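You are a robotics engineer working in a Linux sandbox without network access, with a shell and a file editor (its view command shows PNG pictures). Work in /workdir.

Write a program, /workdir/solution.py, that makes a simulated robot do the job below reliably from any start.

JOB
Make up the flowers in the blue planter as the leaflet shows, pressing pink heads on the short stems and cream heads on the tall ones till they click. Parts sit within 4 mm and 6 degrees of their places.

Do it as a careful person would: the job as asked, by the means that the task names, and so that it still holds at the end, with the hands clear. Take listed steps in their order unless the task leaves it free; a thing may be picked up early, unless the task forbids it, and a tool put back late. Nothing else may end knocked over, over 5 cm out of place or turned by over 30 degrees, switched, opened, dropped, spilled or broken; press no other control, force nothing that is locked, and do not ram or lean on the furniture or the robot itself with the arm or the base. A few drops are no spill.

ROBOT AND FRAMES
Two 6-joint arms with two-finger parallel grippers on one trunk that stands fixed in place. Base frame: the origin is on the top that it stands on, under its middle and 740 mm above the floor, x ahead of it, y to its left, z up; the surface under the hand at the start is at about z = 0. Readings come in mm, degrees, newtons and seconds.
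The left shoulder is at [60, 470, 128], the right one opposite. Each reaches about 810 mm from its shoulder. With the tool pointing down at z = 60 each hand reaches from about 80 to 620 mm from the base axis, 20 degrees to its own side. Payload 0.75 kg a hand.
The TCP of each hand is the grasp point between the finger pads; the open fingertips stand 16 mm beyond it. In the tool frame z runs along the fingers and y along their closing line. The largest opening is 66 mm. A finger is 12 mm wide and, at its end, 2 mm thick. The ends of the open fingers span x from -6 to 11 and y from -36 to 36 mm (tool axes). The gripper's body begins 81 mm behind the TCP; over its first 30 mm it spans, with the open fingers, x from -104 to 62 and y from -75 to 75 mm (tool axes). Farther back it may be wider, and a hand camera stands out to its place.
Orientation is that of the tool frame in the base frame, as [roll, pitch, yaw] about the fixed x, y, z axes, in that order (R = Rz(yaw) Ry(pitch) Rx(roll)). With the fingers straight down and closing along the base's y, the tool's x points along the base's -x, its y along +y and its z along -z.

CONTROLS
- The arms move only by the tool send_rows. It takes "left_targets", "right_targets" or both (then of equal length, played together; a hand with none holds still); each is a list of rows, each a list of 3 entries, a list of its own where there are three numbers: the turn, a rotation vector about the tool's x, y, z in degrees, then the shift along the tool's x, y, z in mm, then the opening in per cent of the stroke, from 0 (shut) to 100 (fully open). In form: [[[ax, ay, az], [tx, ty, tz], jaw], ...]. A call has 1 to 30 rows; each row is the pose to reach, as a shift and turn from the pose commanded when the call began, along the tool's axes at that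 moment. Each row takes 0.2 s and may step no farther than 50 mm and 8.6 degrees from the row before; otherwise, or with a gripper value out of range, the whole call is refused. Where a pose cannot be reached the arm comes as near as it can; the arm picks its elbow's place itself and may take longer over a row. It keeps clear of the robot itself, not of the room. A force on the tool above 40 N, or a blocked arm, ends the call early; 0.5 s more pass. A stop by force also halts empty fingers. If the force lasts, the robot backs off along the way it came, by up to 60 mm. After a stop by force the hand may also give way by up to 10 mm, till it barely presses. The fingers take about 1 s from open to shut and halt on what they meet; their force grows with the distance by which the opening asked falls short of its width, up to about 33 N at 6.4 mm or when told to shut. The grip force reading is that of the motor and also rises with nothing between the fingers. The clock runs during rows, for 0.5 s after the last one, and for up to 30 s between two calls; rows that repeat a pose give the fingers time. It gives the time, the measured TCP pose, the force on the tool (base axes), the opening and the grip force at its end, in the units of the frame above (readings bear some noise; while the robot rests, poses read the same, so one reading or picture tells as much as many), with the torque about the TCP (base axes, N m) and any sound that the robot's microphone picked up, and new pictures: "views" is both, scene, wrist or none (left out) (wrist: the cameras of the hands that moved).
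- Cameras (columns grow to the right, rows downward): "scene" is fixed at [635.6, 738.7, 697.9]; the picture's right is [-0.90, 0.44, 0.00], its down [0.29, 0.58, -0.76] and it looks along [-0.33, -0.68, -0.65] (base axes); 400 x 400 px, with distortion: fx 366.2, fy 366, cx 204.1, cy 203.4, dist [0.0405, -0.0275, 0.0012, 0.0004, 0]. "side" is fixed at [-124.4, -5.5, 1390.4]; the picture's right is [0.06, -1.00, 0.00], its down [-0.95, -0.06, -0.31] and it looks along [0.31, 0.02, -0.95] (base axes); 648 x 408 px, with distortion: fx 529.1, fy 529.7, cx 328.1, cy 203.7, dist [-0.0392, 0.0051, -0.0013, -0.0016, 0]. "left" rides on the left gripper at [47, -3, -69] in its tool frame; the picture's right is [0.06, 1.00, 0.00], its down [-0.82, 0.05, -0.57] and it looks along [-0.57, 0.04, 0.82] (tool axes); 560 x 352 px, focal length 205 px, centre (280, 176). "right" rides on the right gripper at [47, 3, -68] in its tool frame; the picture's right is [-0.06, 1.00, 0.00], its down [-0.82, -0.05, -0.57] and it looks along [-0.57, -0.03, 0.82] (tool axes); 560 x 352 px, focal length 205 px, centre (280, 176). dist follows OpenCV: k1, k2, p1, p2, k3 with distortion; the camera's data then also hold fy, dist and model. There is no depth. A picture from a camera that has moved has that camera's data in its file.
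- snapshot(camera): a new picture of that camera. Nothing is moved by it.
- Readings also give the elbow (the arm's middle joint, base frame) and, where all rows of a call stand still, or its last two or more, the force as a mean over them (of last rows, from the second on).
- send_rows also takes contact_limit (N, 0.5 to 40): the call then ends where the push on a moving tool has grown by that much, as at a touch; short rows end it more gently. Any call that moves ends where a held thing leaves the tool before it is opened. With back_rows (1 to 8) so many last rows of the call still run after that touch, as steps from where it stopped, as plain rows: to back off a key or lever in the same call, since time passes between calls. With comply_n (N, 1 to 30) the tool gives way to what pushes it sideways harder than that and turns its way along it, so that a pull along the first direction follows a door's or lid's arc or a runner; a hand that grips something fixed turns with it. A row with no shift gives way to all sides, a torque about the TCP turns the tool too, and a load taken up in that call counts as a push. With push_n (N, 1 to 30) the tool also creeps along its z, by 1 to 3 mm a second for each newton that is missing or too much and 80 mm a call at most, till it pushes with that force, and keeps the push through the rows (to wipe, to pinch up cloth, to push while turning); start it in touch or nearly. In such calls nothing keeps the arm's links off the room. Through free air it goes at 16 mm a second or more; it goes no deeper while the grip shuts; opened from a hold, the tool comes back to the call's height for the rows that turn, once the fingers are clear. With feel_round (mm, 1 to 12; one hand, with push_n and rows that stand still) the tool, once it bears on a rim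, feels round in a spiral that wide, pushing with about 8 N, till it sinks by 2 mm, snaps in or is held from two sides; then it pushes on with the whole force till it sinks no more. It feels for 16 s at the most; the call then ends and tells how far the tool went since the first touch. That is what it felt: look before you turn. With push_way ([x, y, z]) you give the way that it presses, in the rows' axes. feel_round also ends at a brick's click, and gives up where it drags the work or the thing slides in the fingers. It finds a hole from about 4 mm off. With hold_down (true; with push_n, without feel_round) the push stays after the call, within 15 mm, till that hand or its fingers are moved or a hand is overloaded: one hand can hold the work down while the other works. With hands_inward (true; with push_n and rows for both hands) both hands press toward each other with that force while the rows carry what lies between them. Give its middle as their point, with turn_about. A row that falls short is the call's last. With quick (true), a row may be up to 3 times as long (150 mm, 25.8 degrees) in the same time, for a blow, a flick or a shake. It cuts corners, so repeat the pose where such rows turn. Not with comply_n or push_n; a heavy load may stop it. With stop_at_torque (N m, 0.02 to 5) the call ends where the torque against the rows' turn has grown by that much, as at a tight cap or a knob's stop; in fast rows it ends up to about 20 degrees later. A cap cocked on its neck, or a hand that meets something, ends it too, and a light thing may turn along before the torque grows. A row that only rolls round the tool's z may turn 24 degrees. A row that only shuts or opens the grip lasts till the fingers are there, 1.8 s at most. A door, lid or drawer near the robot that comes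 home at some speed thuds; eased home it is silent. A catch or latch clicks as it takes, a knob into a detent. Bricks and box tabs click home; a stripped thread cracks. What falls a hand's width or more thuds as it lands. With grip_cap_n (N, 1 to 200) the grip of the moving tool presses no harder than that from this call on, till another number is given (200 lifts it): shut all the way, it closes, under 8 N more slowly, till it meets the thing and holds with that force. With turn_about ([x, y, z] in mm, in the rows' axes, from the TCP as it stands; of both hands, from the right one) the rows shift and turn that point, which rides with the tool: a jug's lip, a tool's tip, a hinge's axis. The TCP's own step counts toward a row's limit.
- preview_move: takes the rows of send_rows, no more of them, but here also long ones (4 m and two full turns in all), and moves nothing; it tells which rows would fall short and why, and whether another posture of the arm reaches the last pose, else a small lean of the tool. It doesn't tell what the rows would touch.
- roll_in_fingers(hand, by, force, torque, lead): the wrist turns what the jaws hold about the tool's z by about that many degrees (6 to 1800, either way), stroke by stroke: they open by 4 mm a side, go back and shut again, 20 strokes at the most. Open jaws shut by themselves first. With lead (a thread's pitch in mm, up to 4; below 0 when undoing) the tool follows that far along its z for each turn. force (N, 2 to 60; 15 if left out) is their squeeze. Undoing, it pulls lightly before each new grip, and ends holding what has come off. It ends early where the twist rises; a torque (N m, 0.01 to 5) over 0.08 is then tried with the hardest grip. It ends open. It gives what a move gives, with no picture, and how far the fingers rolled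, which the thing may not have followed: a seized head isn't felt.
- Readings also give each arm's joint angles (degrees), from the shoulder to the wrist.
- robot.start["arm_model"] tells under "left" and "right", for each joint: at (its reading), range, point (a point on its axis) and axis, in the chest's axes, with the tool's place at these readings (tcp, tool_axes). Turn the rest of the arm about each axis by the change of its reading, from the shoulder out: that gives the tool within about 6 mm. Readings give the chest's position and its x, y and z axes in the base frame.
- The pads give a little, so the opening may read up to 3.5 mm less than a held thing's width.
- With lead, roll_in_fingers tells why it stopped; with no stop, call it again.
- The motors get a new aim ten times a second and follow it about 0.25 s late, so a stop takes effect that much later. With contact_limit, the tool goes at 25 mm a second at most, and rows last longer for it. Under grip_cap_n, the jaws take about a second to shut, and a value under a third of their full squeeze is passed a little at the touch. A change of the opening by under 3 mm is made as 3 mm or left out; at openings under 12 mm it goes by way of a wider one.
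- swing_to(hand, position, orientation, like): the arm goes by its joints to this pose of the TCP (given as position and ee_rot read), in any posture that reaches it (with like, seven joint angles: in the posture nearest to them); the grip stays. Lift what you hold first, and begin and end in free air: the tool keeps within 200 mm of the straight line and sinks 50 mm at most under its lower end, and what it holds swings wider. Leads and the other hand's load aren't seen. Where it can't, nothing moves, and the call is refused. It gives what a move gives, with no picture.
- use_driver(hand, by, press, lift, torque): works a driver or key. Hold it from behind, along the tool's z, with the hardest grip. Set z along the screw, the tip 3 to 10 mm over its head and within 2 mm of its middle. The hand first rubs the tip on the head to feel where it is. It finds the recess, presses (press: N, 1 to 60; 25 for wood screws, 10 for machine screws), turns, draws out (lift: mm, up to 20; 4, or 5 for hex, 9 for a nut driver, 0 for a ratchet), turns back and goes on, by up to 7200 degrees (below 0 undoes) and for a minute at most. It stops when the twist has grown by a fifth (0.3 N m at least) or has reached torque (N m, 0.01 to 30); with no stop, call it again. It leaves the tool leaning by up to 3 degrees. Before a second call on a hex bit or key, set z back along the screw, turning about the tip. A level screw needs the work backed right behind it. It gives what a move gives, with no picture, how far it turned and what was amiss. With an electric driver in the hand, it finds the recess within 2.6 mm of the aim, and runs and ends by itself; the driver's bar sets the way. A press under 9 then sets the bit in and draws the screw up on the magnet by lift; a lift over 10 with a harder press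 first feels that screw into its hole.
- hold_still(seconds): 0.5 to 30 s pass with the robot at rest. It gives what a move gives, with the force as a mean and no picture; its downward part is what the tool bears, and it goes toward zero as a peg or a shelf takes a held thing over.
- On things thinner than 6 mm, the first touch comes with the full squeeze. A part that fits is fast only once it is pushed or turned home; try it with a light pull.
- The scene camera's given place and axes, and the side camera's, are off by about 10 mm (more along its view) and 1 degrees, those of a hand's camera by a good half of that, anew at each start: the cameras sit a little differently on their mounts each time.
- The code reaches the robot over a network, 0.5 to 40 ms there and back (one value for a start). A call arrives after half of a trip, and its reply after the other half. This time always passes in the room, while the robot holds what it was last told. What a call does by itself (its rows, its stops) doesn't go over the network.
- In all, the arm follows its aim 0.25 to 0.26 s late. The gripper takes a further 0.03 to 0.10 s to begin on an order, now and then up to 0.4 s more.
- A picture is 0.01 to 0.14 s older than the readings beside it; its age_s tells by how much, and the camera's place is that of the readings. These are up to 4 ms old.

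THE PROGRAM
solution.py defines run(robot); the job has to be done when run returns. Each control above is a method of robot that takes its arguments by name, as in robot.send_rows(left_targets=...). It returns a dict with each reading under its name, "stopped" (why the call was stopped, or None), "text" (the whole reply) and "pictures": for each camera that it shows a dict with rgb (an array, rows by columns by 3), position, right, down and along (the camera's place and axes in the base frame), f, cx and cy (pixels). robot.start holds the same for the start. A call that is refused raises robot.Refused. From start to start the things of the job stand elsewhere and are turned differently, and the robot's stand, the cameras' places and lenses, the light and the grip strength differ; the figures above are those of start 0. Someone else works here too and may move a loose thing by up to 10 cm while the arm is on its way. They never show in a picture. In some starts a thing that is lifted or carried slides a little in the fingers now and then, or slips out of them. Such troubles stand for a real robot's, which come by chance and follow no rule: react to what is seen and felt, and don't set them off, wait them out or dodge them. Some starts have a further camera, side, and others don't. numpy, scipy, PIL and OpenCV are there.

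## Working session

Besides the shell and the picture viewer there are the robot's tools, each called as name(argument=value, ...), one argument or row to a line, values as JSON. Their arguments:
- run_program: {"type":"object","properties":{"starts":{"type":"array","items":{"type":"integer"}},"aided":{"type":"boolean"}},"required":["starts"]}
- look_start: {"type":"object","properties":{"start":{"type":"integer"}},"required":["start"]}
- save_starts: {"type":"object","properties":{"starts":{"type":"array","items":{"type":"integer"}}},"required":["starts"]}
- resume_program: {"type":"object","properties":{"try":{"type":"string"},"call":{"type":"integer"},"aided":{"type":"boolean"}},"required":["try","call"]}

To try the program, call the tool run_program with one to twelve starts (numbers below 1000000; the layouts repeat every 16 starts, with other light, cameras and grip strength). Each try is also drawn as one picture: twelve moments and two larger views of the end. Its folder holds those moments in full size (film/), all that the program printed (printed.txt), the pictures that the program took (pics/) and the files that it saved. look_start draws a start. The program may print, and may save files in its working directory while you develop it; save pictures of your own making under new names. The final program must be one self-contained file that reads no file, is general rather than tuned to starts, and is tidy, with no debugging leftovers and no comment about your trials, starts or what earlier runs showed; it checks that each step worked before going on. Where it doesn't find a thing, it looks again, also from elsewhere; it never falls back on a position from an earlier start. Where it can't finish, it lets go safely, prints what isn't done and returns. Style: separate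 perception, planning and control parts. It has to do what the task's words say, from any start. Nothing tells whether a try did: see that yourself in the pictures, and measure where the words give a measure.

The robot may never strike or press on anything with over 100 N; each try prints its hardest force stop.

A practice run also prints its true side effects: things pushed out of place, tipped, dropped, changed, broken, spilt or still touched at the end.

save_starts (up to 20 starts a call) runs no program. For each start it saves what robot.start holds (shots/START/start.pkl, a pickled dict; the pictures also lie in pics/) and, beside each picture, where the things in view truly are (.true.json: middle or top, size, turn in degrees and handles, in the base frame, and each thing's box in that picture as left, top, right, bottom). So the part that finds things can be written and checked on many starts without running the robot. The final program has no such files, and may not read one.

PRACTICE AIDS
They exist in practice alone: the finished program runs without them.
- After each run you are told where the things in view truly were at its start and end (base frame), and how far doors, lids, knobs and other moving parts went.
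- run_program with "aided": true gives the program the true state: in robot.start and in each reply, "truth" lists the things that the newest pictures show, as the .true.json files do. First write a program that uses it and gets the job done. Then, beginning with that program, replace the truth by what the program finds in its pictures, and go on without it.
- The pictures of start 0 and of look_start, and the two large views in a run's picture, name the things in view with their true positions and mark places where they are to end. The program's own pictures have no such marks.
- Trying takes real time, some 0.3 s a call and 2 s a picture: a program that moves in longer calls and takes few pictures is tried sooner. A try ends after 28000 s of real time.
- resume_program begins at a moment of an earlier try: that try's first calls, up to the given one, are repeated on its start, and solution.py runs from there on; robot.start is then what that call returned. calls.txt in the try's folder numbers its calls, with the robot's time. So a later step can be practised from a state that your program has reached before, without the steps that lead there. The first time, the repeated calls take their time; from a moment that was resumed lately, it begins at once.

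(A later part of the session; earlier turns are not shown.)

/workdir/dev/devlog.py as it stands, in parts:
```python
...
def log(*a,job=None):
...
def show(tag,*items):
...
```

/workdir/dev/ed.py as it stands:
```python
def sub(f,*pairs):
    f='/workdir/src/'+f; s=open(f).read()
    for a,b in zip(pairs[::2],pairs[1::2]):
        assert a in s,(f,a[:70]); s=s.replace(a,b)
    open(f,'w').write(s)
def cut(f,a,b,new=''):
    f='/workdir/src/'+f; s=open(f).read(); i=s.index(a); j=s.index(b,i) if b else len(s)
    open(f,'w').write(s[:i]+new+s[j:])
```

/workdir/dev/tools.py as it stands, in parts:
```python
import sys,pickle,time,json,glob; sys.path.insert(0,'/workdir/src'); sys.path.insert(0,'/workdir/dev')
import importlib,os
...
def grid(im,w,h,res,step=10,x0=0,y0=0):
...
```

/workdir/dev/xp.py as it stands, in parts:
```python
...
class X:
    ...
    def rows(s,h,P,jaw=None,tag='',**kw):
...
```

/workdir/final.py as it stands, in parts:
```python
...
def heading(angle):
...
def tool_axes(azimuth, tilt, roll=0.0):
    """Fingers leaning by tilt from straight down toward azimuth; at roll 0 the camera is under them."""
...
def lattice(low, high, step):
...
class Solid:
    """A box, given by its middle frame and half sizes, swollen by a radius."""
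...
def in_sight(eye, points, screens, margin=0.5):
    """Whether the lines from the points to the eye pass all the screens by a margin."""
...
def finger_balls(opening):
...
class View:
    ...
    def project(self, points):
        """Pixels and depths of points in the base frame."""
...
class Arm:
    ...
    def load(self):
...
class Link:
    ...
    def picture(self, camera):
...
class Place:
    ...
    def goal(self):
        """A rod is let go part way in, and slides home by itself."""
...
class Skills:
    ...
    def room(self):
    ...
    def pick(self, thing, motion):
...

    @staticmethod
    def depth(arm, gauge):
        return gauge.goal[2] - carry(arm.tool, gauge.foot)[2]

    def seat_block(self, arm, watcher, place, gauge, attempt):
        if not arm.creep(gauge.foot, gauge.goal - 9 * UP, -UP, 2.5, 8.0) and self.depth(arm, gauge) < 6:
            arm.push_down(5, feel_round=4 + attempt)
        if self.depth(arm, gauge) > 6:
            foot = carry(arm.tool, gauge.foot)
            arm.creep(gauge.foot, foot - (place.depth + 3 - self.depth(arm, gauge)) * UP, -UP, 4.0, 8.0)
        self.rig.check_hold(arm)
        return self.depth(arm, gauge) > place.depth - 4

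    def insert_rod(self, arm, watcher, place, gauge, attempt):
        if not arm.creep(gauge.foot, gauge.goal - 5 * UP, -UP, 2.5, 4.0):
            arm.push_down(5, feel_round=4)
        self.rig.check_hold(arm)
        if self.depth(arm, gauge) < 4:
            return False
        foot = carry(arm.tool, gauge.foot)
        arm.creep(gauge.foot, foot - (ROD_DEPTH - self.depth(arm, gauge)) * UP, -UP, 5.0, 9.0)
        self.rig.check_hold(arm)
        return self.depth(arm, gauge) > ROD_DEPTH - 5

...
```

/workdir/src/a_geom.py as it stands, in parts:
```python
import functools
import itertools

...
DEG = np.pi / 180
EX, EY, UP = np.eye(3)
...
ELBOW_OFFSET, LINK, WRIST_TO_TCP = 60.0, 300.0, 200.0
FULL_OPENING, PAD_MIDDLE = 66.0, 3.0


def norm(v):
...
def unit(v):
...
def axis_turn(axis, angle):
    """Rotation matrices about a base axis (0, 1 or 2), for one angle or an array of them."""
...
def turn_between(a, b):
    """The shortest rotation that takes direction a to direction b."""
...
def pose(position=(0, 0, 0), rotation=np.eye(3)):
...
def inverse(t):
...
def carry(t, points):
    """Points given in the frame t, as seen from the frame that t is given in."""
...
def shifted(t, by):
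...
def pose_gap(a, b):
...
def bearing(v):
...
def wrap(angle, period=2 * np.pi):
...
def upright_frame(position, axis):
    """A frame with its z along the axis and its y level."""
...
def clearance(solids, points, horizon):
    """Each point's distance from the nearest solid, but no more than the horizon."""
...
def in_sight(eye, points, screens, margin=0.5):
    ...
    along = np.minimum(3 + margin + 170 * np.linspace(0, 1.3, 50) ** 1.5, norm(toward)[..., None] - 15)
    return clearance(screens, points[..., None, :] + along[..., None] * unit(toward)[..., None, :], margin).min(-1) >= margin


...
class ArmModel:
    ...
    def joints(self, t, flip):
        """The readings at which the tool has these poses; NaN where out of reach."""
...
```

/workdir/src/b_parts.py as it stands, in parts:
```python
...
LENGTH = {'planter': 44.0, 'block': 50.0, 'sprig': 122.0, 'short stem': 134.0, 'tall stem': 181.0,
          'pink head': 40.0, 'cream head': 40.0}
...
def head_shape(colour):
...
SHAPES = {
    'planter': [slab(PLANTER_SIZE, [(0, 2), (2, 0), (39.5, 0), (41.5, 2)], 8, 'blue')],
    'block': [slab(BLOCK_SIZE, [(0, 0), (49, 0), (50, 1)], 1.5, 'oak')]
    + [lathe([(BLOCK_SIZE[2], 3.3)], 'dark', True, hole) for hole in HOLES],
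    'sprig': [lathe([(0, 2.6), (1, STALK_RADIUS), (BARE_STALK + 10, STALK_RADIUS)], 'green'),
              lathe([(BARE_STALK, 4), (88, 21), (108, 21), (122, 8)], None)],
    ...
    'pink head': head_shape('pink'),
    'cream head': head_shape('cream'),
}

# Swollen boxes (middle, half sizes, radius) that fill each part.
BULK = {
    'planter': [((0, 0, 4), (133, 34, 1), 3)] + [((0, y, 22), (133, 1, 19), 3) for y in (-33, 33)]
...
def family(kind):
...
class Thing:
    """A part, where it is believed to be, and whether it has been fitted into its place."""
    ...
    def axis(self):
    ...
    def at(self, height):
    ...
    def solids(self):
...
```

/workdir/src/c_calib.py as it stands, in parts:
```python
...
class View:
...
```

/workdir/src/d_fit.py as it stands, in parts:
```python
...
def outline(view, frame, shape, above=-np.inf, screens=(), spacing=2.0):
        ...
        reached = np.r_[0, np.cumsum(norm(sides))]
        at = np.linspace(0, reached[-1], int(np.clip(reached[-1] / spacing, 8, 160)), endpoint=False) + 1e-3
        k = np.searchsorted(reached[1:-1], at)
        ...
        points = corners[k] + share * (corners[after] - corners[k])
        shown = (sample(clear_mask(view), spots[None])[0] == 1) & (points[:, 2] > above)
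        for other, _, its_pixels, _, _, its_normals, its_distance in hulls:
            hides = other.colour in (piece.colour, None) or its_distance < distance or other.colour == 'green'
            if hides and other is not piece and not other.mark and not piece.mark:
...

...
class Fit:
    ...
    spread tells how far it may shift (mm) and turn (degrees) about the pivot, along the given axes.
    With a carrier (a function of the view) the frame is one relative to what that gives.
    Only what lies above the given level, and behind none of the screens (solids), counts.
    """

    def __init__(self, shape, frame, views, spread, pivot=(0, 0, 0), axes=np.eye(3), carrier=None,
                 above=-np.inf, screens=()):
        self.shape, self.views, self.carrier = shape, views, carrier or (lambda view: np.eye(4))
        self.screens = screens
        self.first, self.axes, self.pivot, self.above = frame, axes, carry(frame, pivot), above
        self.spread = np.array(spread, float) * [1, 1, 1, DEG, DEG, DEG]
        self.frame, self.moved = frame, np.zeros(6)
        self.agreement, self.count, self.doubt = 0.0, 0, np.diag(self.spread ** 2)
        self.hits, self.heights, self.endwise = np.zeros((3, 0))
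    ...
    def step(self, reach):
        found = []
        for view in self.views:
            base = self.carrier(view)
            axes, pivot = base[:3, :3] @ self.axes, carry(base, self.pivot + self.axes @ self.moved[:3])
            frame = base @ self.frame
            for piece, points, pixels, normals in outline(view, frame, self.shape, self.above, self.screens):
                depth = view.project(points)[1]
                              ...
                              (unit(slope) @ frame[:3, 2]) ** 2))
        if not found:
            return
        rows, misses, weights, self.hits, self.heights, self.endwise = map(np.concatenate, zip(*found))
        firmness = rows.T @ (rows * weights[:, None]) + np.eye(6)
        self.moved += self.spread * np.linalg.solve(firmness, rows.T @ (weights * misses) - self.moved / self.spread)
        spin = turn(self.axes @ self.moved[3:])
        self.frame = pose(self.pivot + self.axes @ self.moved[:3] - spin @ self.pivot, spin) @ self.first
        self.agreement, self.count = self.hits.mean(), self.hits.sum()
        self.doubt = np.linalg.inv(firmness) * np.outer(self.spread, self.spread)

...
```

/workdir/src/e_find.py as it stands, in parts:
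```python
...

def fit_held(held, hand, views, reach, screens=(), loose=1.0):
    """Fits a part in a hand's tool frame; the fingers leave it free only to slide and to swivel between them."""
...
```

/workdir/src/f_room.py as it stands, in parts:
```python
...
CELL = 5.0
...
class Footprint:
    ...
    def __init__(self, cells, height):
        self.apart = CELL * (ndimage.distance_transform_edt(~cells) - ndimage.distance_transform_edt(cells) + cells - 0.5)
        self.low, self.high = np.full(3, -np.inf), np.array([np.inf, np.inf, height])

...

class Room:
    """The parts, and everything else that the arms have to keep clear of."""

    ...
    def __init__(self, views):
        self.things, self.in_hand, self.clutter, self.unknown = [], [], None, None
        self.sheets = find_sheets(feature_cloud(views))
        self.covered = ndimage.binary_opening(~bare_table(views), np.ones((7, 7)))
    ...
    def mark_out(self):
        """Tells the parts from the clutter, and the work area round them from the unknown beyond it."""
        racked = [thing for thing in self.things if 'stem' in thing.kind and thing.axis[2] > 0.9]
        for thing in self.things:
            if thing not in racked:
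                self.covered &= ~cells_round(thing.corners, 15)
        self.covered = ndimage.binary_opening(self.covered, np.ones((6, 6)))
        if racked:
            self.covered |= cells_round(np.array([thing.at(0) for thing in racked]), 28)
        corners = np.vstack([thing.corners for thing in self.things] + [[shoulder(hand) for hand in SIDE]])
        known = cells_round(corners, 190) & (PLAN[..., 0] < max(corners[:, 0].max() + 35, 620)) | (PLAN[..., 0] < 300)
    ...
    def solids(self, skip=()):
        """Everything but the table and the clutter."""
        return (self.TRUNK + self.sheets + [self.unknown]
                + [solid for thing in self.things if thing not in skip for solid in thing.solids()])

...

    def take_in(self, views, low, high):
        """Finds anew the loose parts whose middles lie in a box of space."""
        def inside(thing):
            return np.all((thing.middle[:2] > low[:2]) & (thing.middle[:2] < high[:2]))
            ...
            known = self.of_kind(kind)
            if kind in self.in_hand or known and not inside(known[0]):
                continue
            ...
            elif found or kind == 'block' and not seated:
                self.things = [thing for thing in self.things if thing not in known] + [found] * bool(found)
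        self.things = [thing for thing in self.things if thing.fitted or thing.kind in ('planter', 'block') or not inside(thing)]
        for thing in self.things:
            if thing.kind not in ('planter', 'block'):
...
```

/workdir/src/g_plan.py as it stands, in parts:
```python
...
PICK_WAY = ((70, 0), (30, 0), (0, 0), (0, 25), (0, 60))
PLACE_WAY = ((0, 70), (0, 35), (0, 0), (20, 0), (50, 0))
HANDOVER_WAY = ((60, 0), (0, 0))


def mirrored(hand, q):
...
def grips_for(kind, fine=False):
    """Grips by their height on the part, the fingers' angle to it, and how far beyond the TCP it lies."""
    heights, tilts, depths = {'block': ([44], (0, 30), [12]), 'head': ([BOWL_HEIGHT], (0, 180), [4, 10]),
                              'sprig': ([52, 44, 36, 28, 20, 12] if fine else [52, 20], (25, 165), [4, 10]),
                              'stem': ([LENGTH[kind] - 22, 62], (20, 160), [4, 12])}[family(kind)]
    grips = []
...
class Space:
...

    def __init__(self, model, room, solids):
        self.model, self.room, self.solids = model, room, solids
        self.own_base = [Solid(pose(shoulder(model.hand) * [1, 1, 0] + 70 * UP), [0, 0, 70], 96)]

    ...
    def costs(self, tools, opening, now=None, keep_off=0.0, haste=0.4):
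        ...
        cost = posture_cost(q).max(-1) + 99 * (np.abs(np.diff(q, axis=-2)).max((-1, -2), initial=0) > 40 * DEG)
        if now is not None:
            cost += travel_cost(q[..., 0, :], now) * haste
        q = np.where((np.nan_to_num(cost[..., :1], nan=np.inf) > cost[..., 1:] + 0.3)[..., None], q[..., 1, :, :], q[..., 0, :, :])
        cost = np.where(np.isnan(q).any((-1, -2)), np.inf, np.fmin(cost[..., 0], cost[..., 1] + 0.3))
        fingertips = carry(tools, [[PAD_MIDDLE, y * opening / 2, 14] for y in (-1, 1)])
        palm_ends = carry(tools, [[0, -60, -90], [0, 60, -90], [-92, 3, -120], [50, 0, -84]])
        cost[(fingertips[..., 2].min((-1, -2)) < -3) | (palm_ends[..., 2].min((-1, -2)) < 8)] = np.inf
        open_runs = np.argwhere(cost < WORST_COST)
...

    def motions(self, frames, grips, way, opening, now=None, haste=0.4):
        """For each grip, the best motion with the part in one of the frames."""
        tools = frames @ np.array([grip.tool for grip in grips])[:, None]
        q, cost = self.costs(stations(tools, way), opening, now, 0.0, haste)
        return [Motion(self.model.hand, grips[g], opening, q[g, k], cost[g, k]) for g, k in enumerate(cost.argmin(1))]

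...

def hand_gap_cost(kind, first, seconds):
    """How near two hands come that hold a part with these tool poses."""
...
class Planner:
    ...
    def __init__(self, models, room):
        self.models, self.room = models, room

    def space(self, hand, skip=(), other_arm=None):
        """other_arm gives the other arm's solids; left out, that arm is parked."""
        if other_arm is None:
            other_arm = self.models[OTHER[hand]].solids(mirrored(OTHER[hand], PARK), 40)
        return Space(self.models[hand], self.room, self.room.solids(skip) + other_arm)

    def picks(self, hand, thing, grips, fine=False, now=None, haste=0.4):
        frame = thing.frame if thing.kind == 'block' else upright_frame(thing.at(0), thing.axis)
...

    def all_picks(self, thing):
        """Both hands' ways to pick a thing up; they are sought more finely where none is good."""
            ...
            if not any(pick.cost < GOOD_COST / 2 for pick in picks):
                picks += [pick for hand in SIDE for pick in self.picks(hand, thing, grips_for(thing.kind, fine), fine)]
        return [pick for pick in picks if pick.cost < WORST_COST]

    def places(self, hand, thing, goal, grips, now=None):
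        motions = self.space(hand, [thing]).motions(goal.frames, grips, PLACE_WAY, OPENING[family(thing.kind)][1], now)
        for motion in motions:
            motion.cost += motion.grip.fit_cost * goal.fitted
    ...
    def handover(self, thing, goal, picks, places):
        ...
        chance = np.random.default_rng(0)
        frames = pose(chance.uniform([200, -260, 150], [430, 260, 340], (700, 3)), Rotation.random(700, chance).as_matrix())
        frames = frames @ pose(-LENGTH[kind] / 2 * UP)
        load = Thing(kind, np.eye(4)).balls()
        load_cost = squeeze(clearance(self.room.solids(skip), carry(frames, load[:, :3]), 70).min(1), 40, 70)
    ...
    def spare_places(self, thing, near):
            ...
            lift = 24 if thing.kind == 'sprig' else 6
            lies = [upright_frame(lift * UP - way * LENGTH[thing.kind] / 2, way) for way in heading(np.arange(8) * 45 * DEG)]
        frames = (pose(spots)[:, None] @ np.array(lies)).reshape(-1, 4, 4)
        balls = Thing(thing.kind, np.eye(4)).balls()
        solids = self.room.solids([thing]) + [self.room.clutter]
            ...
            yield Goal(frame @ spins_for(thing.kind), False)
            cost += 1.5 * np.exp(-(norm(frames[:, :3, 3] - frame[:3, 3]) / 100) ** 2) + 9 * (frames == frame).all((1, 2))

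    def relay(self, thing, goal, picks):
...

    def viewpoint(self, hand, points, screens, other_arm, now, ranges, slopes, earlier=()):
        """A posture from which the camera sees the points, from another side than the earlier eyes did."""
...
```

```bash
cd /workdir/dev && cat > /tmp/e2.py <<'EOF'
import sys; sys.path.insert(0,'/workdir/dev')
from ed import *
sub('a_geom.py',
"import functools\n","import contextlib\nimport functools\n",
"""    return clearance(screens, points[..., None, :] + along[..., None] * unit(toward)[..., None, :], margin).min(-1) >= margin
""",
"""    lines = points[..., None, :] + along[..., None] * unit(toward)[..., None, :]
    return clearance(screens, lines, margin).min(-1) >= margin
""",
"""FULL_OPENING, PAD_MIDDLE = 66.0, 3.0
""","""FULL_OPENING, PAD_MIDDLE = 66.0, 3.0
GRIP_POINT = np.array([PAD_MIDDLE, 0, 4])
""")
sub('b_parts.py',
"""    'cream head': head_shape('cream'),
}
""","""    'cream head': head_shape('cream'),
}
# Off the table, a cream bowl may be seen against anything.
RAISED_SHAPES = {**SHAPES, 'cream head': head_shape('pale')}
""")
sub('d_fit.py',
"int(np.clip(reached[-1] / spacing, 8, 160)), endpoint=False) + 1e-3","int(np.clip(reached[-1] / spacing, 8, 1500)), endpoint=False) + 1e-3",
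"""(points[:, 2] > above)
""","""(points[:, 2] > above)
        shown &= np.cumsum(shown) % (1 + shown.sum() // 200) == 0
""")
cut('e_find.py','def fit_held(held',None,'''def between_pads(kind, frame):
    """A part's frame in the tool's, squared up and centred as shut fingers make it."""
    grip = carry(inverse(frame), GRIP_POINT) * UP
    if kind == 'block':
        square = turn_between(frame[:3, 1], EY * np.sign(frame[1, 1]))
    else:
        square = turn_between(frame[:3, 2], frame[:3, 2] * [1, 0, 1])
    return pose(carry(frame, grip) * [1, 0, 1], square @ frame[:3, :3]) @ pose(-grip)


# How a held part may have slipped, the likeliest first: how unlikely that is, its swivel between the fingers
# (degrees), and its slides along itself and toward the fingertips (mm).
SLIPS = sorted((abs(angle) / 300 + abs(slide) / 120 + out / 100, angle, slide, out) for angle, slide, out in
               itertools.product((0, -9, 9, -20, 20, -34, 34, -50, 50), (0, -5, 5, -11, 11, -19, 19), (0, 7)))


def find_held(held, hand, view, screens, by_foot):
    """Fits a held part, in its hand's tool frame, to the other hand's picture; None if that doesn't show it well.

    by_foot asks that the part's lower end be seen as well.
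    """
    tool = view.models[hand].tool(view.joints[hand])
    need = by_foot * {'block': 0, 'head': 0.3}.get(family(held.kind), 0.65)
    best, best_score = None, 0.45
    for doubt, angle, slide, out in SLIPS:
        frame = (pose(GRIP_POINT + out * UP, axis_turn(1, angle * DEG)) @ pose(-GRIP_POINT)
                 @ held.frame @ pose(slide * UP))
        fit = Fit(RAISED_SHAPES[held.kind], frame, [view], [3, 3, 3, 1.5, 4, 1],
                  carry(inverse(frame), GRIP_POINT) * UP, carrier=tool, screens=screens).run(5)
        score = fit.agreement * (1 - need * (1 - fit.end_seen(0))) * min(len(fit.hits) / 20, 1) - doubt
        if score > best_score:
            best, best_score = fit, score
        if best_score > max(0.65 - 2 * doubt, 0.5):
            break
    return best


def find_base(base, seat, view, screens):
    """Fits the part that another is to go into or onto, near the seat; None if the picture doesn't show it there."""
    if 'stem' not in base.kind:
        fit = Fit(SHAPES[base.kind], base.frame, [view], [3, 3, 3, 0.4, 0.4, 1], seat, screens=screens,
                  above=base.at(LENGTH[base.kind] - 9)[2]).run(6)
        return fit if fit.agreement > 0.5 else None
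    for rise in (0, -4, 4):
        fit = Fit(SHAPES[base.kind], shifted(base.frame, rise * UP), [view], [3, 3, 3, 1, 1, 0.1], seat,
                  above=carry(base.frame, seat)[2] - 40, screens=screens).run(6)
        if fit.agreement > 0.5 and fit.end_seen(seat[2]) > 0.3:
            return fit
    return None


def shows_part(view, part, screens):
    """Whether a picture shows a part where it is believed to be; None if it shows too little of that place."""
    fit = Fit(RAISED_SHAPES[part.kind], part.frame, [view], [2.5, 2.5, 2.5, 1, 1, 1], screens=screens).run(5)
    log('shows', part.kind, round(fit.agreement, 2), len(fit.hits), fit.moved[:3])  # dev
    show('fitted', (view, fit.frame, fit))  # dev
    return None if len(fit.hits) < 8 else bool(fit.agreement > 0.4)


class Gauge:
    """Where a held part's foot has to go, in its arm's own terms.

    Each picture shows both the foot and its seat, so that the errors of the camera's place cancel out;
    what the pictures tell across their lines of sight is put together.
    """

    def __init__(self, held, base, seat):
        self.part, self.base, self.seat = Thing(held.kind, held.frame), Thing(base.kind, base.frame), seat
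        self.foot, self.goal, self.doubt = held.at(0), carry(base.frame, seat), 9 * np.eye(3)
        self.last = None

    @property
    def spread(self):
        """How far the goal may be off sideways."""
        return np.sqrt(np.linalg.eigvalsh(self.doubt[:2, :2])[1])

    def add(self, eye, part, base):
        """Takes in the fits of the part and of its base to one picture."""
        tool = part.carrier
        foot, axes = carry(tool, self.foot), tool[:3, :3]
        if self.last is not None:
            self.doubt += (0.1 + 0.015 * norm(foot - self.last)) ** 2 * np.eye(3)
        across = upright_frame(foot, foot - eye)[:3, :2].T
        news = across @ (foot - (tool @ part.frame)[:3, 3] + carry(base.frame, self.seat) - self.goal)
        noise = axes @ part.doubt_at(np.zeros(3)) @ axes.T + base.doubt_at(self.seat) + 0.02 * np.eye(3)
        if news @ np.linalg.solve(across @ (self.doubt + noise) @ across.T, news) > 20:
            log('   surprise', news)  # dev
            self.doubt += 9 * np.eye(3)
        gain = self.doubt @ across.T @ np.linalg.inv(across @ (self.doubt + noise) @ across.T)
        self.goal, self.doubt, self.last = self.goal + gain @ news, self.doubt - gain @ across @ self.doubt, foot
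        self.part.frame = part.frame
        self.base.frame = shifted(base.frame, self.goal - carry(base.frame, self.seat))
        log('   goal', self.goal, 'change', gain @ news, 'sd', self.spread, 'tilt', (tool @ part.frame)[:2, 2] / DEG)  # dev

    def depth(self, tool):
        """How far below its seat the foot is."""
        return self.goal[2] - carry(tool, self.foot)[2]

    def over_seat(self, tool, height):
        """The tool pose that holds the part upright so high over its seat; a block also lines up with its base."""
        axes = (tool @ self.part.frame)[:3, :3]
        change = turn_between(axes[:, 2], UP)
        if self.part.kind == 'block':
            change = axis_turn(2, wrap(bearing(self.base.frame[:3, 0]) - bearing(change @ axes[:, 0]), np.pi)) @ change
        return pose(self.goal + height * UP, change @ tool[:3, :3]) @ pose(-self.foot)
''')
sub('d_fit.py',
"""    With a carrier (a function of the view) the frame is one relative to what that gives.
""","""    With a carrier (a pose) the frame and the axes are given relative to that.
""",
"""axes=np.eye(3), carrier=None,""","""axes=np.eye(3), carrier=np.eye(4),""",
"""        self.shape, self.views, self.carrier = shape, views, carrier or (lambda view: np.eye(4))
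        self.screens = screens
""","""        self.shape, self.views, self.carrier, self.screens = shape, views, carrier, screens
""",
"""        found = []
        for view in self.views:
            base = self.carrier(view)
            axes, pivot = base[:3, :3] @ self.axes, carry(base, self.pivot + self.axes @ self.moved[:3])
            frame = base @ self.frame
""","""        frame, axes, found = self.carrier @ self.frame, self.carrier[:3, :3] @ self.axes, []
        pivot = carry(self.carrier, self.pivot + self.axes @ self.moved[:3])
        for view in self.views:
""",
"""        if not found:
            return
""","""        if not found:
            self.agreement, (self.hits, self.heights, self.endwise) = 0.0, np.zeros((3, 0))
            return
""",
"""        self.agreement, self.count, self.doubt = 0.0, 0, np.diag""","""        self.agreement, self.doubt = 0.0, np.diag""",
"""        self.agreement, self.count = self.hits.mean(), self.hits.sum()
""","""        self.agreement = self.hits.mean()
""")
EOF
python /tmp/e2.py && cat > t33.py <<'EOF'
"""find_held on the collected cases, also with made-up slips"""
from tools import *
C=pickle.load(open('/tmp/held_cases.pkl','rb'))
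rng=np.random.default_rng(0)
if __name__=='__main__':
  stat={}
  for k,c in enumerate(C):
    out=[]
    for j,v in enumerate(c['views'][1:]+c['later'][:1]):
        v.cache={}
        scr=v.models[c['hand']].solids(v.joints[c['hand']],v.openings[c['hand']]); t=time.process_time()
        f=find_held(Thing(c['kind'],c['frame']),c['hand'],v,scr,True)
        if f is None: out.append(f'NONE {time.process_time()-t:.1f}s'); continue
        d=pose_gap(f.frame,c['frame'])[0]; a=np.arccos(np.clip(f.frame[:3,2]@c['frame'][:3,2],-1,1))/DEG
        out.append(f"{f.agreement:.2f}/{f.end_seen(0):.2f} n{len(f.hits)} d{d:.1f} a{a:.0f}")
        if j==0 and len(sys.argv)>1:
            ang,sl=rng.uniform(-30,30)*(rng.random()<.5),rng.uniform(-15,15)
            wrong=pose(GRIP_POINT,axis_turn(1,ang*DEG))@pose(-GRIP_POINT)@c['frame']@pose(sl*UP)
            g=find_held(Thing(c['kind'],wrong),c['hand'],v,scr,True)
            if g is None: r='none'
            else:
                tool=g.carrier; e=norm(v.project((tool@g.frame)[:3,3])[0]-v.project((tool@f.frame)[:3,3])[0]); r='ok' if e<2 else 'WRONG'
            out.append(f'[slip {ang:.0f},{sl:.0f}: {r}]'); stat[r]=stat.get(r,0)+1
    print(k,c['kind'],' | '.join(out),flush=True)
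  print(stat)
EOF
python t33.py 1
```

```text
0 block 0.70/1.00 n125 d2.9 a1 | [slip 8,-14: ok] | 0.74/0.87 n99 d1.4 a1
1 sprig 0.95/0.97 n94 d2.9 a2 | [slip -0,12: ok] | 0.95/0.94 n59 d1.0 a2
2 sprig 0.91/0.69 n65 d3.9 a3 | [slip 0,1: ok] | 0.93/0.95 n57 d2.5 a2
3 sprig 0.93/0.97 n83 d3.6 a1 | [slip 0,-15: ok] | 0.97/0.94 n47 d3.3 a0
4 sprig 0.94/0.95 n71 d2.9 a1 | [slip 21,7: ok] | 0.98/0.95 n48 d3.7 a1
5 short stem 0.84/0.94 n100 d3.7 a1 | [slip -0,1: ok] | 0.88/0.94 n136 d5.0 a2
6 short stem 0.95/0.96 n73 d2.4 a0 | [slip -12,-14: ok] | 0.93/0.94 n137 d3.6 a0
7 short stem 0.91/0.95 n155 d5.4 a4 | [slip -0,4: ok] | 0.95/0.95 n127 d5.1 a3
8 short stem 0.86/0.96 n139 d2.8 a1 | [slip 7,15: ok] | 1.00/0.95 n102 d2.9 a1
9 pink head 0.73/0.99 n100 d2.0 a1 | [slip 0,5: ok] | 0.82/0.99 n94 d1.6 a1
10 pink head 0.78/0.99 n102 d2.2 a1 | [slip 11,-11: ok] | 0.78/0.99 n98 d2.7 a2
11 pink head 0.78/0.79 n98 d2.4 a1 | [slip 0,-6: ok] | 0.80/0.99 n95 d3.0 a1
12 tall stem 0.93/0.96 n77 d5.7 a2 | [slip -0,13: ok] | 0.95/0.95 n102 d3.2 a1
13 tall stem 0.88/0.83 n137 d2.9 a1 | [slip -0,-5: ok] | 0.96/0.95 n105 d0.7 a0
14 tall stem 0.94/0.97 n129 d7.7 a2 | [slip 6,-3: ok] | 0.88/0.92 n142 d4.1 a1
15 tall stem 0.99/0.97 n133 d2.7 a1 | [slip 23,4: ok] | 0.99/0.92 n103 d4.4 a1
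16 cream head 0.80/0.98 n100 d1.7 a0 | [slip -0,9: ok] | 0.81/0.99 n99 d2.4 a3
17 cream head 0.78/0.99 n103 d2.2 a1 | [slip -0,-13: ok] | 0.87/0.99 n98 d2.1 a2
18 cream head 0.77/0.99 n107 d1.3 a1 | [slip -10,-1: ok] | 0.75/0.57 n102 d1.4 a2
19 cream head 0.73/0.98 n126 d2.6 a3 | [slip 18,-13: ok] | 0.88/0.99 n100 d2.4 a2
20 cream head 0.75/0.98 n107 d2.6 a1 | [slip -6,-12: ok] | 0.82/0.99 n103 d2.6 a2
21 block 0.66/0.97 n125 d4.0 a1 | [slip 5,5: ok] | 0.75/0.98 n190 d1.7 a1
22 sprig 0.96/0.97 n84 d2.3 a0 | [slip -0,-4: ok] | 0.87/0.94 n60 d4.1 a3
23 sprig 0.92/0.95 n61 d6.2 a2 | [slip -0,13: ok] | 0.89/0.95 n59 d2.8 a1
24 sprig 0.93/0.96 n59 d3.0 a1 | [slip -0,-0: ok] | 0.92/0.95 n61 d2.0 a2
25 block 0.72/0.93 n204 d4.6 a2 | [slip -0,15: ok] | 0.80/0.49 n96 d3.0 a0
26 block 0.56/0.49 n206 d4.0 a2 | [slip 27,8: none] | 0.80/0.57 n187 d2.3 a2
27 sprig 0.98/0.96 n63 d4.5 a2 | [slip -0,9: ok] | 0.96/0.95 n57 d3.2 a0
28 sprig 0.87/0.96 n87 d3.4 a3 | [slip -0,6: ok] | 1.00/0.95 n55 d3.2 a2
29 short stem 0.97/0.93 n99 d5.2 a1 | [slip 26,7: WRONG] | 0.98/0.95 n125 d4.3 a1
30 short stem 0.93/0.62 n100 d9.6 a5 | [slip 0,-15: WRONG] | 0.98/0.86 n77 d7.7 a3
31 short stem 0.84/0.85 n95 d7.6 a4 | [slip 0,14: WRONG] | 0.97/0.95 n172 d4.4 a1
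32 pink head 0.75/0.99 n109 d1.6 a0 | [slip -0,12: ok] | 0.86/0.97 n87 d1.2 a1
33 pink head 0.76/0.94 n71 d3.5 a4 | [slip 19,-8: WRONG] | 0.89/0.98 n80 d1.3 a3
34 pink head 0.81/0.99 n79 d2.8 a3 | [slip 0,-7: ok] | 0.90/0.99 n87 d2.3 a3
35 tall stem 0.97/0.97 n175 d3.8 a1 | [slip 2,13: ok] | 1.00/0.89 n113 d5.3 a2
36 tall stem 0.94/0.60 n180 d5.5 a0 | [slip -0,3: WRONG] | 0.99/0.88 n140 d3.6 a1
37 tall stem 0.64/0.97 n165 d6.6 a2 | [slip -0,-15: ok] | 0.98/0.90 n139 d5.3 a1
38 tall stem 0.94/0.95 n108 d7.0 a2 | [slip 0,13: ok] | 1.00/0.91 n110 d4.3 a1
39 cream head 0.76/0.99 n114 d1.1 a2 | [slip -0,-13: ok] | 0.78/0.90 n98 d0.3 a2
40 cream head 0.71/0.99 n70 d1.5 a3 | [slip -9,14: WRONG] | 0.86/0.99 n79 d1.3 a3
41 cream head 0.69/0.93 n71 d1.5 a1 | [slip 4,-8: ok] | 0.91/0.98 n79 d2.2 a1
42 cream head 0.74/0.94 n115 d1.0 a1 | [slip 23,-11: ok]
43 cream head 0.76/0.99 n117 d2.4 a1 | [slip -0,2: ok] | 0.73/0.68 n107 d1.1 a0
44 block 0.94/0.90 n105 d1.7 a2 | [slip 0,-6: ok] | 0.77/0.30 n109 d2.0 a1
45 sprig 0.87/0.97 n113 d6.7 a2 | [slip -0,4: ok] | 0.85/0.96 n58 d6.6 a2
46 sprig 1.00/0.96 n71 d5.3 a3 | [slip 28,2: ok]
47 sprig 0.96/0.65 n73 d3.3 a0 | [slip 0,-11: ok]
48 sprig 0.98/0.95 n72 d4.4 a2 | [slip -0,-14: ok] | 0.94/0.94 n49 d2.3 a0
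49 sprig 1.00/0.97 n71 d3.7 a3 | [slip 19,10: ok] | 0.92/0.85 n49 d3.0 a2
50 short stem 0.99/0.96 n44 d5.3 a1 | [slip -29,-13: ok] | 0.96/0.78 n108 d6.9 a3
51 short stem 1.00/0.97 n80 d4.2 a1 | [slip 9,6: ok] | 0.89/0.90 n86 d2.9 a1
52 short stem 0.89/0.97 n92 d5.2 a0 | [slip 27,11: ok] | 0.98/0.94 n129 d7.4 a1
53 short stem 0.64/0.87 n180 d4.8 a1 | [slip -26,-2: none] | 0.98/0.94 n110 d3.6 a3
54 pink head 0.80/0.99 n97 d2.1 a2 | [slip -0,8: ok] | 0.82/0.99 n88 d1.6 a1
55 pink head 0.78/0.99 n123 d0.5 a1 | [slip -11,11: WRONG] | 0.82/0.99 n86 d0.8 a0
56 pink head 0.71/0.99 n116 d1.8 a0 | [slip 0,-5: ok] | 0.78/0.99 n122 d1.9 a2
57 tall stem 1.00/0.95 n170 d10.8 a3 | [slip 30,-10: ok] | NONE 1.5s
58 tall stem 0.82/0.92 n141 d3.8 a1 | [slip 0,5: ok] | 0.91/0.95 n140 d1.7 a2
59 tall stem 0.96/0.97 n139 d12.2 a4 | [slip 0,7: ok] | 0.93/0.91 n148 d7.4 a1
60 tall stem 0.97/0.93 n161 d4.4 a1 | [slip 22,-11: ok] | 0.95/0.94 n172 d11.1 a2
61 tall stem 0.49/0.96 n83 d6.1 a2 | [slip 0,-10: none] | 1.00/0.91 n129 d11.4 a3
62 tall stem 0.96/0.96 n162 d15.8 a6 | [slip -0,2: ok] | 0.69/0.94 n108 d10.7 a3
63 cream head 0.85/0.99 n82 d1.8 a1 | [slip 5,1: ok] | 0.91/0.99 n69 d1.9 a1
64 cream head 0.77/0.99 n81 d1.7 a2 | [slip 1,14: ok] | 0.73/0.94 n62 d2.2 a2
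65 cream head 0.71/0.97 n143 d1.2 a1 | [slip 4,8: ok]
66 cream head 0.81/0.99 n110 d2.3 a3 | [slip 0,-5: ok]
67 cream head 0.79/0.98 n79 d1.8 a1 | [slip -0,-9: ok] | 0.86/0.41 n76 d1.0 a1
68 cream head 0.67/0.99 n97 d3.1 a1 | [slip 0,14: ok] | 0.68/0.39 n84 d2.2 a0
69 cream head 0.75/0.66 n106 d2.2 a2 | [slip -26,7: WRONG] | 0.69/0.64 n109 d2.7 a5
70 cream head 0.78/0.99 n98 d0.9 a2 | [slip -19,-13: ok] | 0.78/0.45 n93 d1.0 a3
{'ok': 60, 'none': 3, 'WRONG': 8}
```

```bash
cd /workdir/dev && cat > /tmp/e3.py <<'EOF'
import sys; sys.path.insert(0,'/workdir/dev')
from ed import *
sub('d_fit.py',
"""        firmness = rows.T @ (rows * weights[:, None]) + np.eye(6)
        self.moved += self.spread * np.linalg.solve(firmness, rows.T @ (weights * misses) - self.moved / self.spread)
""","""        rows = np.c_[rows, np.full(len(rows), self.SWELL)]
        doubt = np.linalg.inv(rows.T @ (rows * weights[:, None]) + np.eye(7))[:6]
        self.moved += self.spread * (doubt @ (rows.T @ (weights * misses) - np.r_[self.moved / self.spread, 0]))
""",
"""np.linalg.inv(firmness) * np.outer""","""doubt[:, :6] * np.outer""",
"""    def __init__(self, shape, frame, views,""","""    SWELL = 0.6  # By so many pixels, blur may push the whole outline out or in.

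    def __init__(self, shape, frame, views,""")
EOF
python /tmp/e3.py; python t33.py 1 | grep -E "stem|WRONG|none|NONE|ok'"
```

```text
5 short stem 0.84/0.97 n199 d3.5 a1 | [slip -0,1: ok] | 0.88/0.94 n136 d5.0 a2
6 short stem 0.95/0.96 n73 d2.3 a0 | [slip -12,-14: ok] | 0.94/0.94 n137 d2.2 a0
7 short stem 0.94/0.95 n155 d6.0 a4 | [slip -0,4: ok] | 0.96/0.95 n127 d4.9 a4
8 short stem 0.86/0.96 n139 d2.6 a1 | [slip 7,15: ok] | 1.00/0.95 n102 d1.8 a1
12 tall stem 0.93/0.97 n77 d4.6 a1 | [slip -0,13: ok] | 0.97/0.95 n102 d2.6 a1
13 tall stem 0.87/0.83 n136 d1.6 a0 | [slip -0,-5: ok] | 0.96/0.95 n105 d0.6 a0
14 tall stem 0.94/0.97 n126 d5.4 a2 | [slip 6,-3: ok] | 0.89/0.92 n142 d3.5 a0
15 tall stem 1.00/0.97 n133 d4.7 a2 | [slip 23,4: ok] | 0.99/0.92 n103 d4.1 a1
26 block 0.51/0.17 n207 d2.0 a2 | [slip 27,8: none] | 0.79/0.55 n97 d0.9 a2
29 short stem 0.98/0.93 n99 d2.8 a0 | [slip 26,7: ok] | 0.98/0.95 n125 d4.4 a1
30 short stem 0.94/0.85 n101 d9.7 a5 | [slip 0,-15: WRONG] | 0.98/0.86 n77 d7.7 a3
31 short stem 0.84/0.89 n97 d9.6 a5 | [slip 0,14: WRONG] | 0.97/0.95 n173 d4.1 a1
33 pink head 0.78/0.91 n71 d2.6 a6 | [slip 19,-8: WRONG] | 0.90/0.99 n80 d1.3 a3
35 tall stem 0.98/0.97 n174 d3.9 a1 | [slip 2,13: ok] | 1.00/0.90 n114 d5.0 a2
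36 tall stem 0.93/0.59 n180 d5.5 a0 | [slip -0,3: WRONG] | 0.99/0.88 n139 d3.5 a1
37 tall stem 0.64/0.97 n166 d5.1 a2 | [slip -0,-15: ok] | 0.98/0.90 n139 d5.3 a1
38 tall stem 0.94/0.95 n109 d3.8 a1 | [slip 0,13: WRONG] | 0.99/0.88 n109 d4.0 a1
40 cream head 0.75/0.89 n70 d1.0 a1 | [slip -9,14: WRONG] | 0.86/0.98 n79 d1.0 a3
49 sprig 1.00/0.97 n69 d2.1 a3 | [slip 19,10: WRONG] | 0.94/0.80 n49 d2.6 a3
50 short stem 0.98/0.97 n44 d5.2 a1 | [slip -29,-13: ok] | 0.96/0.86 n108 d7.4 a3
51 short stem 1.00/0.97 n80 d3.7 a1 | [slip 9,6: ok] | 0.86/0.89 n88 d2.9 a1
52 short stem 0.89/0.97 n91 d4.4 a0 | [slip 27,11: ok] | 0.98/0.95 n129 d3.1 a1
53 short stem 0.59/0.96 n181 d1.6 a2 | [slip -26,-2: none] | 0.97/0.77 n111 d3.7 a4
57 tall stem 1.00/0.95 n170 d5.8 a2 | [slip 30,-10: ok] | NONE 1.3s
58 tall stem 0.81/0.91 n140 d2.2 a0 | [slip 0,5: ok] | 0.91/0.95 n140 d1.6 a2
59 tall stem 0.95/0.97 n133 d7.0 a2 | [slip 0,7: ok] | 0.92/0.91 n149 d6.9 a1
60 tall stem 0.97/0.91 n162 d5.7 a2 | [slip 22,-11: ok] | 0.94/0.94 n175 d6.6 a2
61 tall stem 0.49/0.96 n83 d6.0 a2 | [slip 0,-10: none] | 0.99/0.91 n130 d9.0 a3
62 tall stem 0.97/0.96 n162 d16.5 a6 | [slip -0,2: ok] | 0.68/0.94 n108 d12.7 a4
69 cream head 0.74/0.66 n104 d1.7 a1 | [slip -26,7: WRONG] | 0.69/0.64 n109 d2.3 a5
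{'ok': 60, 'none': 3, 'WRONG': 8}
```

```bash
cd /workdir/dev && cat > /tmp/e4.py <<'EOF'
import sys; sys.path.insert(0,'/workdir/dev')
from ed import *
sub('e_find.py',
"""        self.foot, self.goal, self.doubt = held.at(0), carry(base.frame, seat), 9 * np.eye(3)
        self.last = None
""","""        self.foot, self.goal, self.last = held.at(0), carry(base.frame, seat), None
        self.doubt = (3 + 0.025 * norm(self.foot)) ** 2 * np.eye(3)
""",
"""        self.part.frame = part.frame
        self.base.frame = shifted(base.frame, self.goal - carry(base.frame, self.seat))
""","""        self.part.frame, self.base.frame = part.frame, base.frame
""")
sub('f_room.py',
"""        self.apart = CELL * (ndimage.distance_transform_edt(~cells) - ndimage.distance_transform_edt(cells) + cells - 0.5)
""","""        outside, inside = ndimage.distance_transform_edt(~cells), ndimage.distance_transform_edt(cells)
        self.apart = CELL * (outside - inside + cells - 0.5)
""",
"""class Room:
""",'''def find_rack(stems, was):
    """The frame of the rack in which upright stems stand, as near as may be to where it was; None if unclear."""
    feet = np.array([stem.at(25) * [1, 1, 0] for stem in stems])
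    best, best_score = None, min(len(stems), 6) - 0.5 if was is not None else 5.5
    for a, b in itertools.combinations(range(len(stems)), 2):
        for hole_a, hole_b in itertools.product(RACK_HOLES[stems[a].kind], RACK_HOLES[stems[b].kind]):
            axes = axis_turn(2, bearing(feet[b] - feet[a]) - bearing(hole_b - hole_a))
            frame = pose((feet[a] + feet[b] - axes @ (hole_a + hole_b)) / 2, axes)
            misses = np.array([norm(carry(frame, RACK_HOLES[stem.kind]) - foot).min()
                               for stem, foot in zip(stems, feet)])
            score = (misses < 6).sum() - np.minimum(misses, 6).mean() / 100
            if was is not None:
                score -= np.dot(pose_gap(frame, was), [1e-3, 0.1])
            if score > best_score:
                best, best_score = frame, score
    return best


class Room:
''',
"""        self.things, self.in_hand, self.clutter, self.unknown = [], [], None, None
""","""        self.things, self.rack, self.clutter, self.unknown = [], None, None, None
""",
"""        racked = [thing for thing in self.things if 'stem' in thing.kind and thing.axis[2] > 0.9]
        for thing in self.things:
            if thing not in racked:
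                self.covered &= ~cells_round(thing.corners, 15)
        self.covered = ndimage.binary_opening(self.covered, np.ones((6, 6)))
        if racked:
            self.covered |= cells_round(np.array([thing.at(0) for thing in racked]), 28)
""","""        racked = [thing for thing in self.things if 'stem' in thing.kind and thing.axis[2] > 0.9 and not thing.fitted]
        rack = find_rack(racked, self.rack)
        if rack is not None:
            self.rack = rack
            self.covered &= ~cells_round(carry(rack, RACK_SIZE * lattice([-0.5] * 3, [0.5] * 3, 1).reshape(-1, 3)), 20)
        for thing in self.things:
            if thing not in racked:
                self.covered &= ~cells_round(thing.corners, 15)
        self.covered = ndimage.binary_opening(self.covered, np.ones((6, 6)))
        if racked and rack is None:
            self.covered |= cells_round(np.array([thing.at(0) for thing in racked]), 28)
""",
"""        return (self.TRUNK + self.sheets + [self.unknown]
""","""        rack = [] if self.rack is None else [Solid(shifted(self.rack, RACK_SIZE * UP / 2), RACK_SIZE / 2)]
        return (self.TRUNK + self.sheets + rack + [self.unknown]
""",
'''    def take_in(self, views, low, high):
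        """Finds anew the loose parts whose middles lie in a box of space."""
''','''    def take_in(self, views, low, high, in_hand=()):
        """Finds anew the loose parts whose middles lie in a box of space; in_hand names the kinds that are held."""
''',
"kind in self.in_hand or","kind in in_hand or",
"""        self.things = [thing for thing in self.things if thing.fitted or thing.kind in ('planter', 'block') or not inside(thing)]
""","""        self.things = [thing for thing in self.things
                       if thing.fitted or thing.kind in ('planter', 'block') or not inside(thing)]
""")
sub('g_plan.py',
"""PLACE_WAY = ((0, 70), (0, 35), (0, 0), (20, 0), (50, 0))
HANDOVER_WAY = ((60, 0), (0, 0))
""","""PLACE_WAY = ((0, 70), (0, 35), (0, 0), (20, 0), (50, 0))
HANDOVER_WAY = ((60, 0), (0, 0))
AT_PART = 2
""",
"""    heights, tilts, depths = {'block': ([44], (0, 30), [12]), 'head': ([BOWL_HEIGHT], (0, 180), [4, 10]),
                              'sprig': ([52, 44, 36, 28, 20, 12] if fine else [52, 20], (25, 165), [4, 10]),
""","""    heights, tilts, depths = {'block': ([44], (0, 30), [12]), 'head': ([BOWL_HEIGHT], (0, 180), [4, 10]),
                              'sprig': ([52, 46, 38, 30, 22, 14] if fine else [46, 16], (25, 165), [4, 10]),
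""",
"""    def __init__(self, model, room, solids):
        self.model, self.room, self.solids = model, room, solids
""","""    def __init__(self, model, room, solids, shunned):
        self.model, self.room, self.solids, self.shunned = model, room, solids, shunned
""",
"""        if now is not None:
            cost += travel_cost(q[..., 0, :], now) * haste
        q = np.where((np.nan_to_num(cost[..., :1], nan=np.inf) > cost[..., 1:] + 0.3)[..., None], q[..., 1, :, :], q[..., 0, :, :])
        cost = np.where(np.isnan(q).any((-1, -2)), np.inf, np.fmin(cost[..., 0], cost[..., 1] + 0.3))
""","""        if now is not None:
            cost += travel_cost(q[..., 0, :], now) * haste
        cost += np.minimum(sum(3 * (travel_cost(q, bad) < 20 * DEG).any(-1) for bad in self.shunned), 8)
        cost = np.nan_to_num(cost + [0, 0.3], nan=np.inf)
        q = np.where((cost[..., 1] < cost[..., 0])[..., None, None], q[..., 1, :, :], q[..., 0, :, :])
        cost = np.where(np.isnan(q).any((-1, -2)), np.inf, cost.min(-1))
""",
'''    def motions(self, frames, grips, way, opening, now=None, haste=0.4):
        """For each grip, the best motion with the part in one of the frames."""
        tools = frames @ np.array([grip.tool for grip in grips])[:, None]
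        q, cost = self.costs(stations(tools, way), opening, now, 0.0, haste)
''','''    def motions(self, frames, grips, way, opening, now=None, haste=0.4, shut=None):
        """For each grip, the best motion with the part in one of the frames; the fingers may have to shut so far."""
        tools = frames @ np.array([grip.tool for grip in grips])[:, None]
        q, cost = self.costs(stations(tools, way), opening, now, 0.0, haste)
        if shut is not None:
            swept, at = np.vstack([finger_balls(shut), finger_balls((shut + opening) / 2)]), cost < WORST_COST
            gaps = clearance(self.solids, carry(tools[at], swept[:, :3]), 30) - swept[:, 3]
            cost[at] += squeeze(gaps.min(1), 0, 5)
''',
"""        self.models, self.room = models, room

    def space(self, hand, skip=(), other_arm=None):
""",'''        self.models, self.room, self.shunned = models, room, []

    def shun(self, *motions):
        """Makes later plans keep away from postures in which something has gone wrong."""
        self.shunned += [(motion.hand, motion.postures[min(AT_PART, len(motion.postures) - 1)]) for motion in motions]

    def space(self, hand, skip=(), other_arm=None):
''',
"""self.room.solids(skip) + other_arm)
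""","""self.room.solids(skip) + other_arm,
                     [q for its_hand, q in self.shunned if its_hand == hand])
""")
cut('g_plan.py',"    def picks(self, hand","    def all_picks(self",'''    @staticmethod
    def spun(thing, step):
        """The frames in which a loose thing may be taken to lie."""
        frame = thing.frame if thing.kind == 'block' else upright_frame(thing.at(0), thing.axis)
        return frame @ spins_for(thing.kind, step)

    def picks(self, hand, thing, fine):
        kind = family(thing.kind)
        motions = self.space(hand, [thing]).motions(self.spun(thing, 7.5 if fine else 15), grips_for(thing.kind, fine),
                                                    PICK_WAY, OPENING[kind][fine], shut=HELD_WIDTH[kind][0])
        for motion in motions:
            motion.cost += motion.grip.hold_cost + fine
        return motions

    def adjusted_pick(self, thing, pick):
        """The pick that is most like an earlier one, for the thing as it is now seen to lie."""
        space = self.space(pick.hand, [thing])
        space.shunned = []
        return space.motions(self.spun(thing, 2), [pick.grip], PICK_WAY, pick.opening, pick.postures[0], 8,
                             HELD_WIDTH[family(thing.kind)][0])[0]

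''')
sub('g_plan.py',
"""self.picks(hand, thing, grips_for(thing.kind, fine), fine)]""","""self.picks(hand, thing, fine)]""",
"""    def places(self, hand, thing, goal, grips, now=None):
        motions = self.space(hand, [thing]).motions(goal.frames, grips, PLACE_WAY, OPENING[family(thing.kind)][1], now)
""","""    def places(self, hand, thing, goal, grips):
        motions = self.space(hand, [thing]).motions(goal.frames, grips, PLACE_WAY, OPENING[family(thing.kind)][1])
""",
"""        frames = pose(chance.uniform([200, -260, 150], [430, 260, 340], (700, 3)), Rotation.random(700, chance).as_matrix())
        frames = frames @ pose(-LENGTH[kind] / 2 * UP)
""","""        middles = chance.uniform([200, -260, 150], [430, 260, 340], (700, 3))
        frames = pose(middles, Rotation.random(700, chance).as_matrix()) @ pose(-LENGTH[kind] / 2 * UP)
""",
"""            lies = [upright_frame(lift * UP - way * LENGTH[thing.kind] / 2, way) for way in heading(np.arange(8) * 45 * DEG)]
""","""            lies = [upright_frame(lift * UP - way * LENGTH[thing.kind] / 2, way)
                    for way in heading(np.arange(8) * 45 * DEG)]
""",
"""            cost += 1.5 * np.exp(-(norm(frames[:, :3, 3] - frame[:3, 3]) / 100) ** 2) + 9 * (frames == frame).all((1, 2))
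""","""            cost[cost.argmin()] = np.inf
            cost += 1.5 * np.exp(-(norm(frames[:, :3, 3] - frame[:3, 3]) / 100) ** 2)
""")
cut('g_plan.py',"    def viewpoint(self",None,'''    def viewpoints(self, hand, sight, screens, other_arm, now):
        """Postures from which a hand's camera has this sight, the best first."""
        target, model = sight.points.mean(0), self.models[hand]
        far, slope, side, roll, off = (grid.ravel() for grid in np.meshgrid(
            sight.ranges, sight.slopes, np.arange(0, 360, 15), np.arange(0, 360, 60), [13, 28]))
        looks = tool_axes(side * DEG, (90 - slope) * DEG, roll * DEG)
        eyes, axes = target - far[:, None] * looks[..., 2], looks @ axis_turn(1, off * DEG)
        tools = pose(eyes - axes @ model.mount[:3, 3], axes)
        cost = 2.5 * far / sight.ranges[0] + np.abs(slope - sight.slopes[0]) / 20
        for eye in sight.used:
            apart = norm(np.cross(unit((eye - target) * [1, 1, 0.5]), unit((eyes - target) * [1, 1, 0.5])))
            cost += 2 / (0.05 + apart ** 2)
        for eye in sight.useless:
            cost += 8 * np.exp(-(norm(unit(eye - target) - unit(eyes - target)) / (20 * DEG)) ** 2)
        spots, which = np.unique(eyes.round(1), axis=0, return_inverse=True)
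        x, y, z = np.moveaxis((sight.points - eyes[:, None]) @ axes, -1, 0)
        down, aside = np.arctan2(-x, z) / DEG, np.abs(y) / np.hypot(x, z)
        past_fingers = (down > 0) & (down < 60) & (aside < np.where(down < 23, 0.9, 0.25))
        cost += 12 * (1 - (in_sight(spots[:, None], sight.points, screens, 2.5)[which] & past_fingers).mean(1))
        if sight.backdrop:
            behind = in_sight(2 * sight.points - spots[:, None], sight.points, sight.backdrop, 2.5)
            cost += 4 * (1 - behind.mean(1))[which]
        q, more = self.space(hand, (), other_arm).costs(tools[:, None], FULL_OPENING, now, 22)
        cost += np.where(more < GOOD_COST, more, np.inf)
        return [q[k, 0] for k in cost.argsort()[:16:4] if np.isfinite(cost[k])]
''')
sub('g_plan.py',"def hand_gap_cost(",'''class Sight:
    """Points to be looked at, from one of some ranges and slopes (degrees), the first ones preferred.

    A new view should cross those from the used eyes, differ from the useless ones, and not have the backdrop
    (solids) behind the points. The things in skip hide nothing.
    """

    def __init__(self, points, ranges, slopes, skip=(), backdrop=()):
        self.points, self.ranges, self.slopes, self.skip, self.backdrop = points, ranges, slopes, skip, backdrop
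        self.used, self.useless = [], []


def hand_gap_cost(''')
EOF
python /tmp/e4.py
```

```text
(no output)
```

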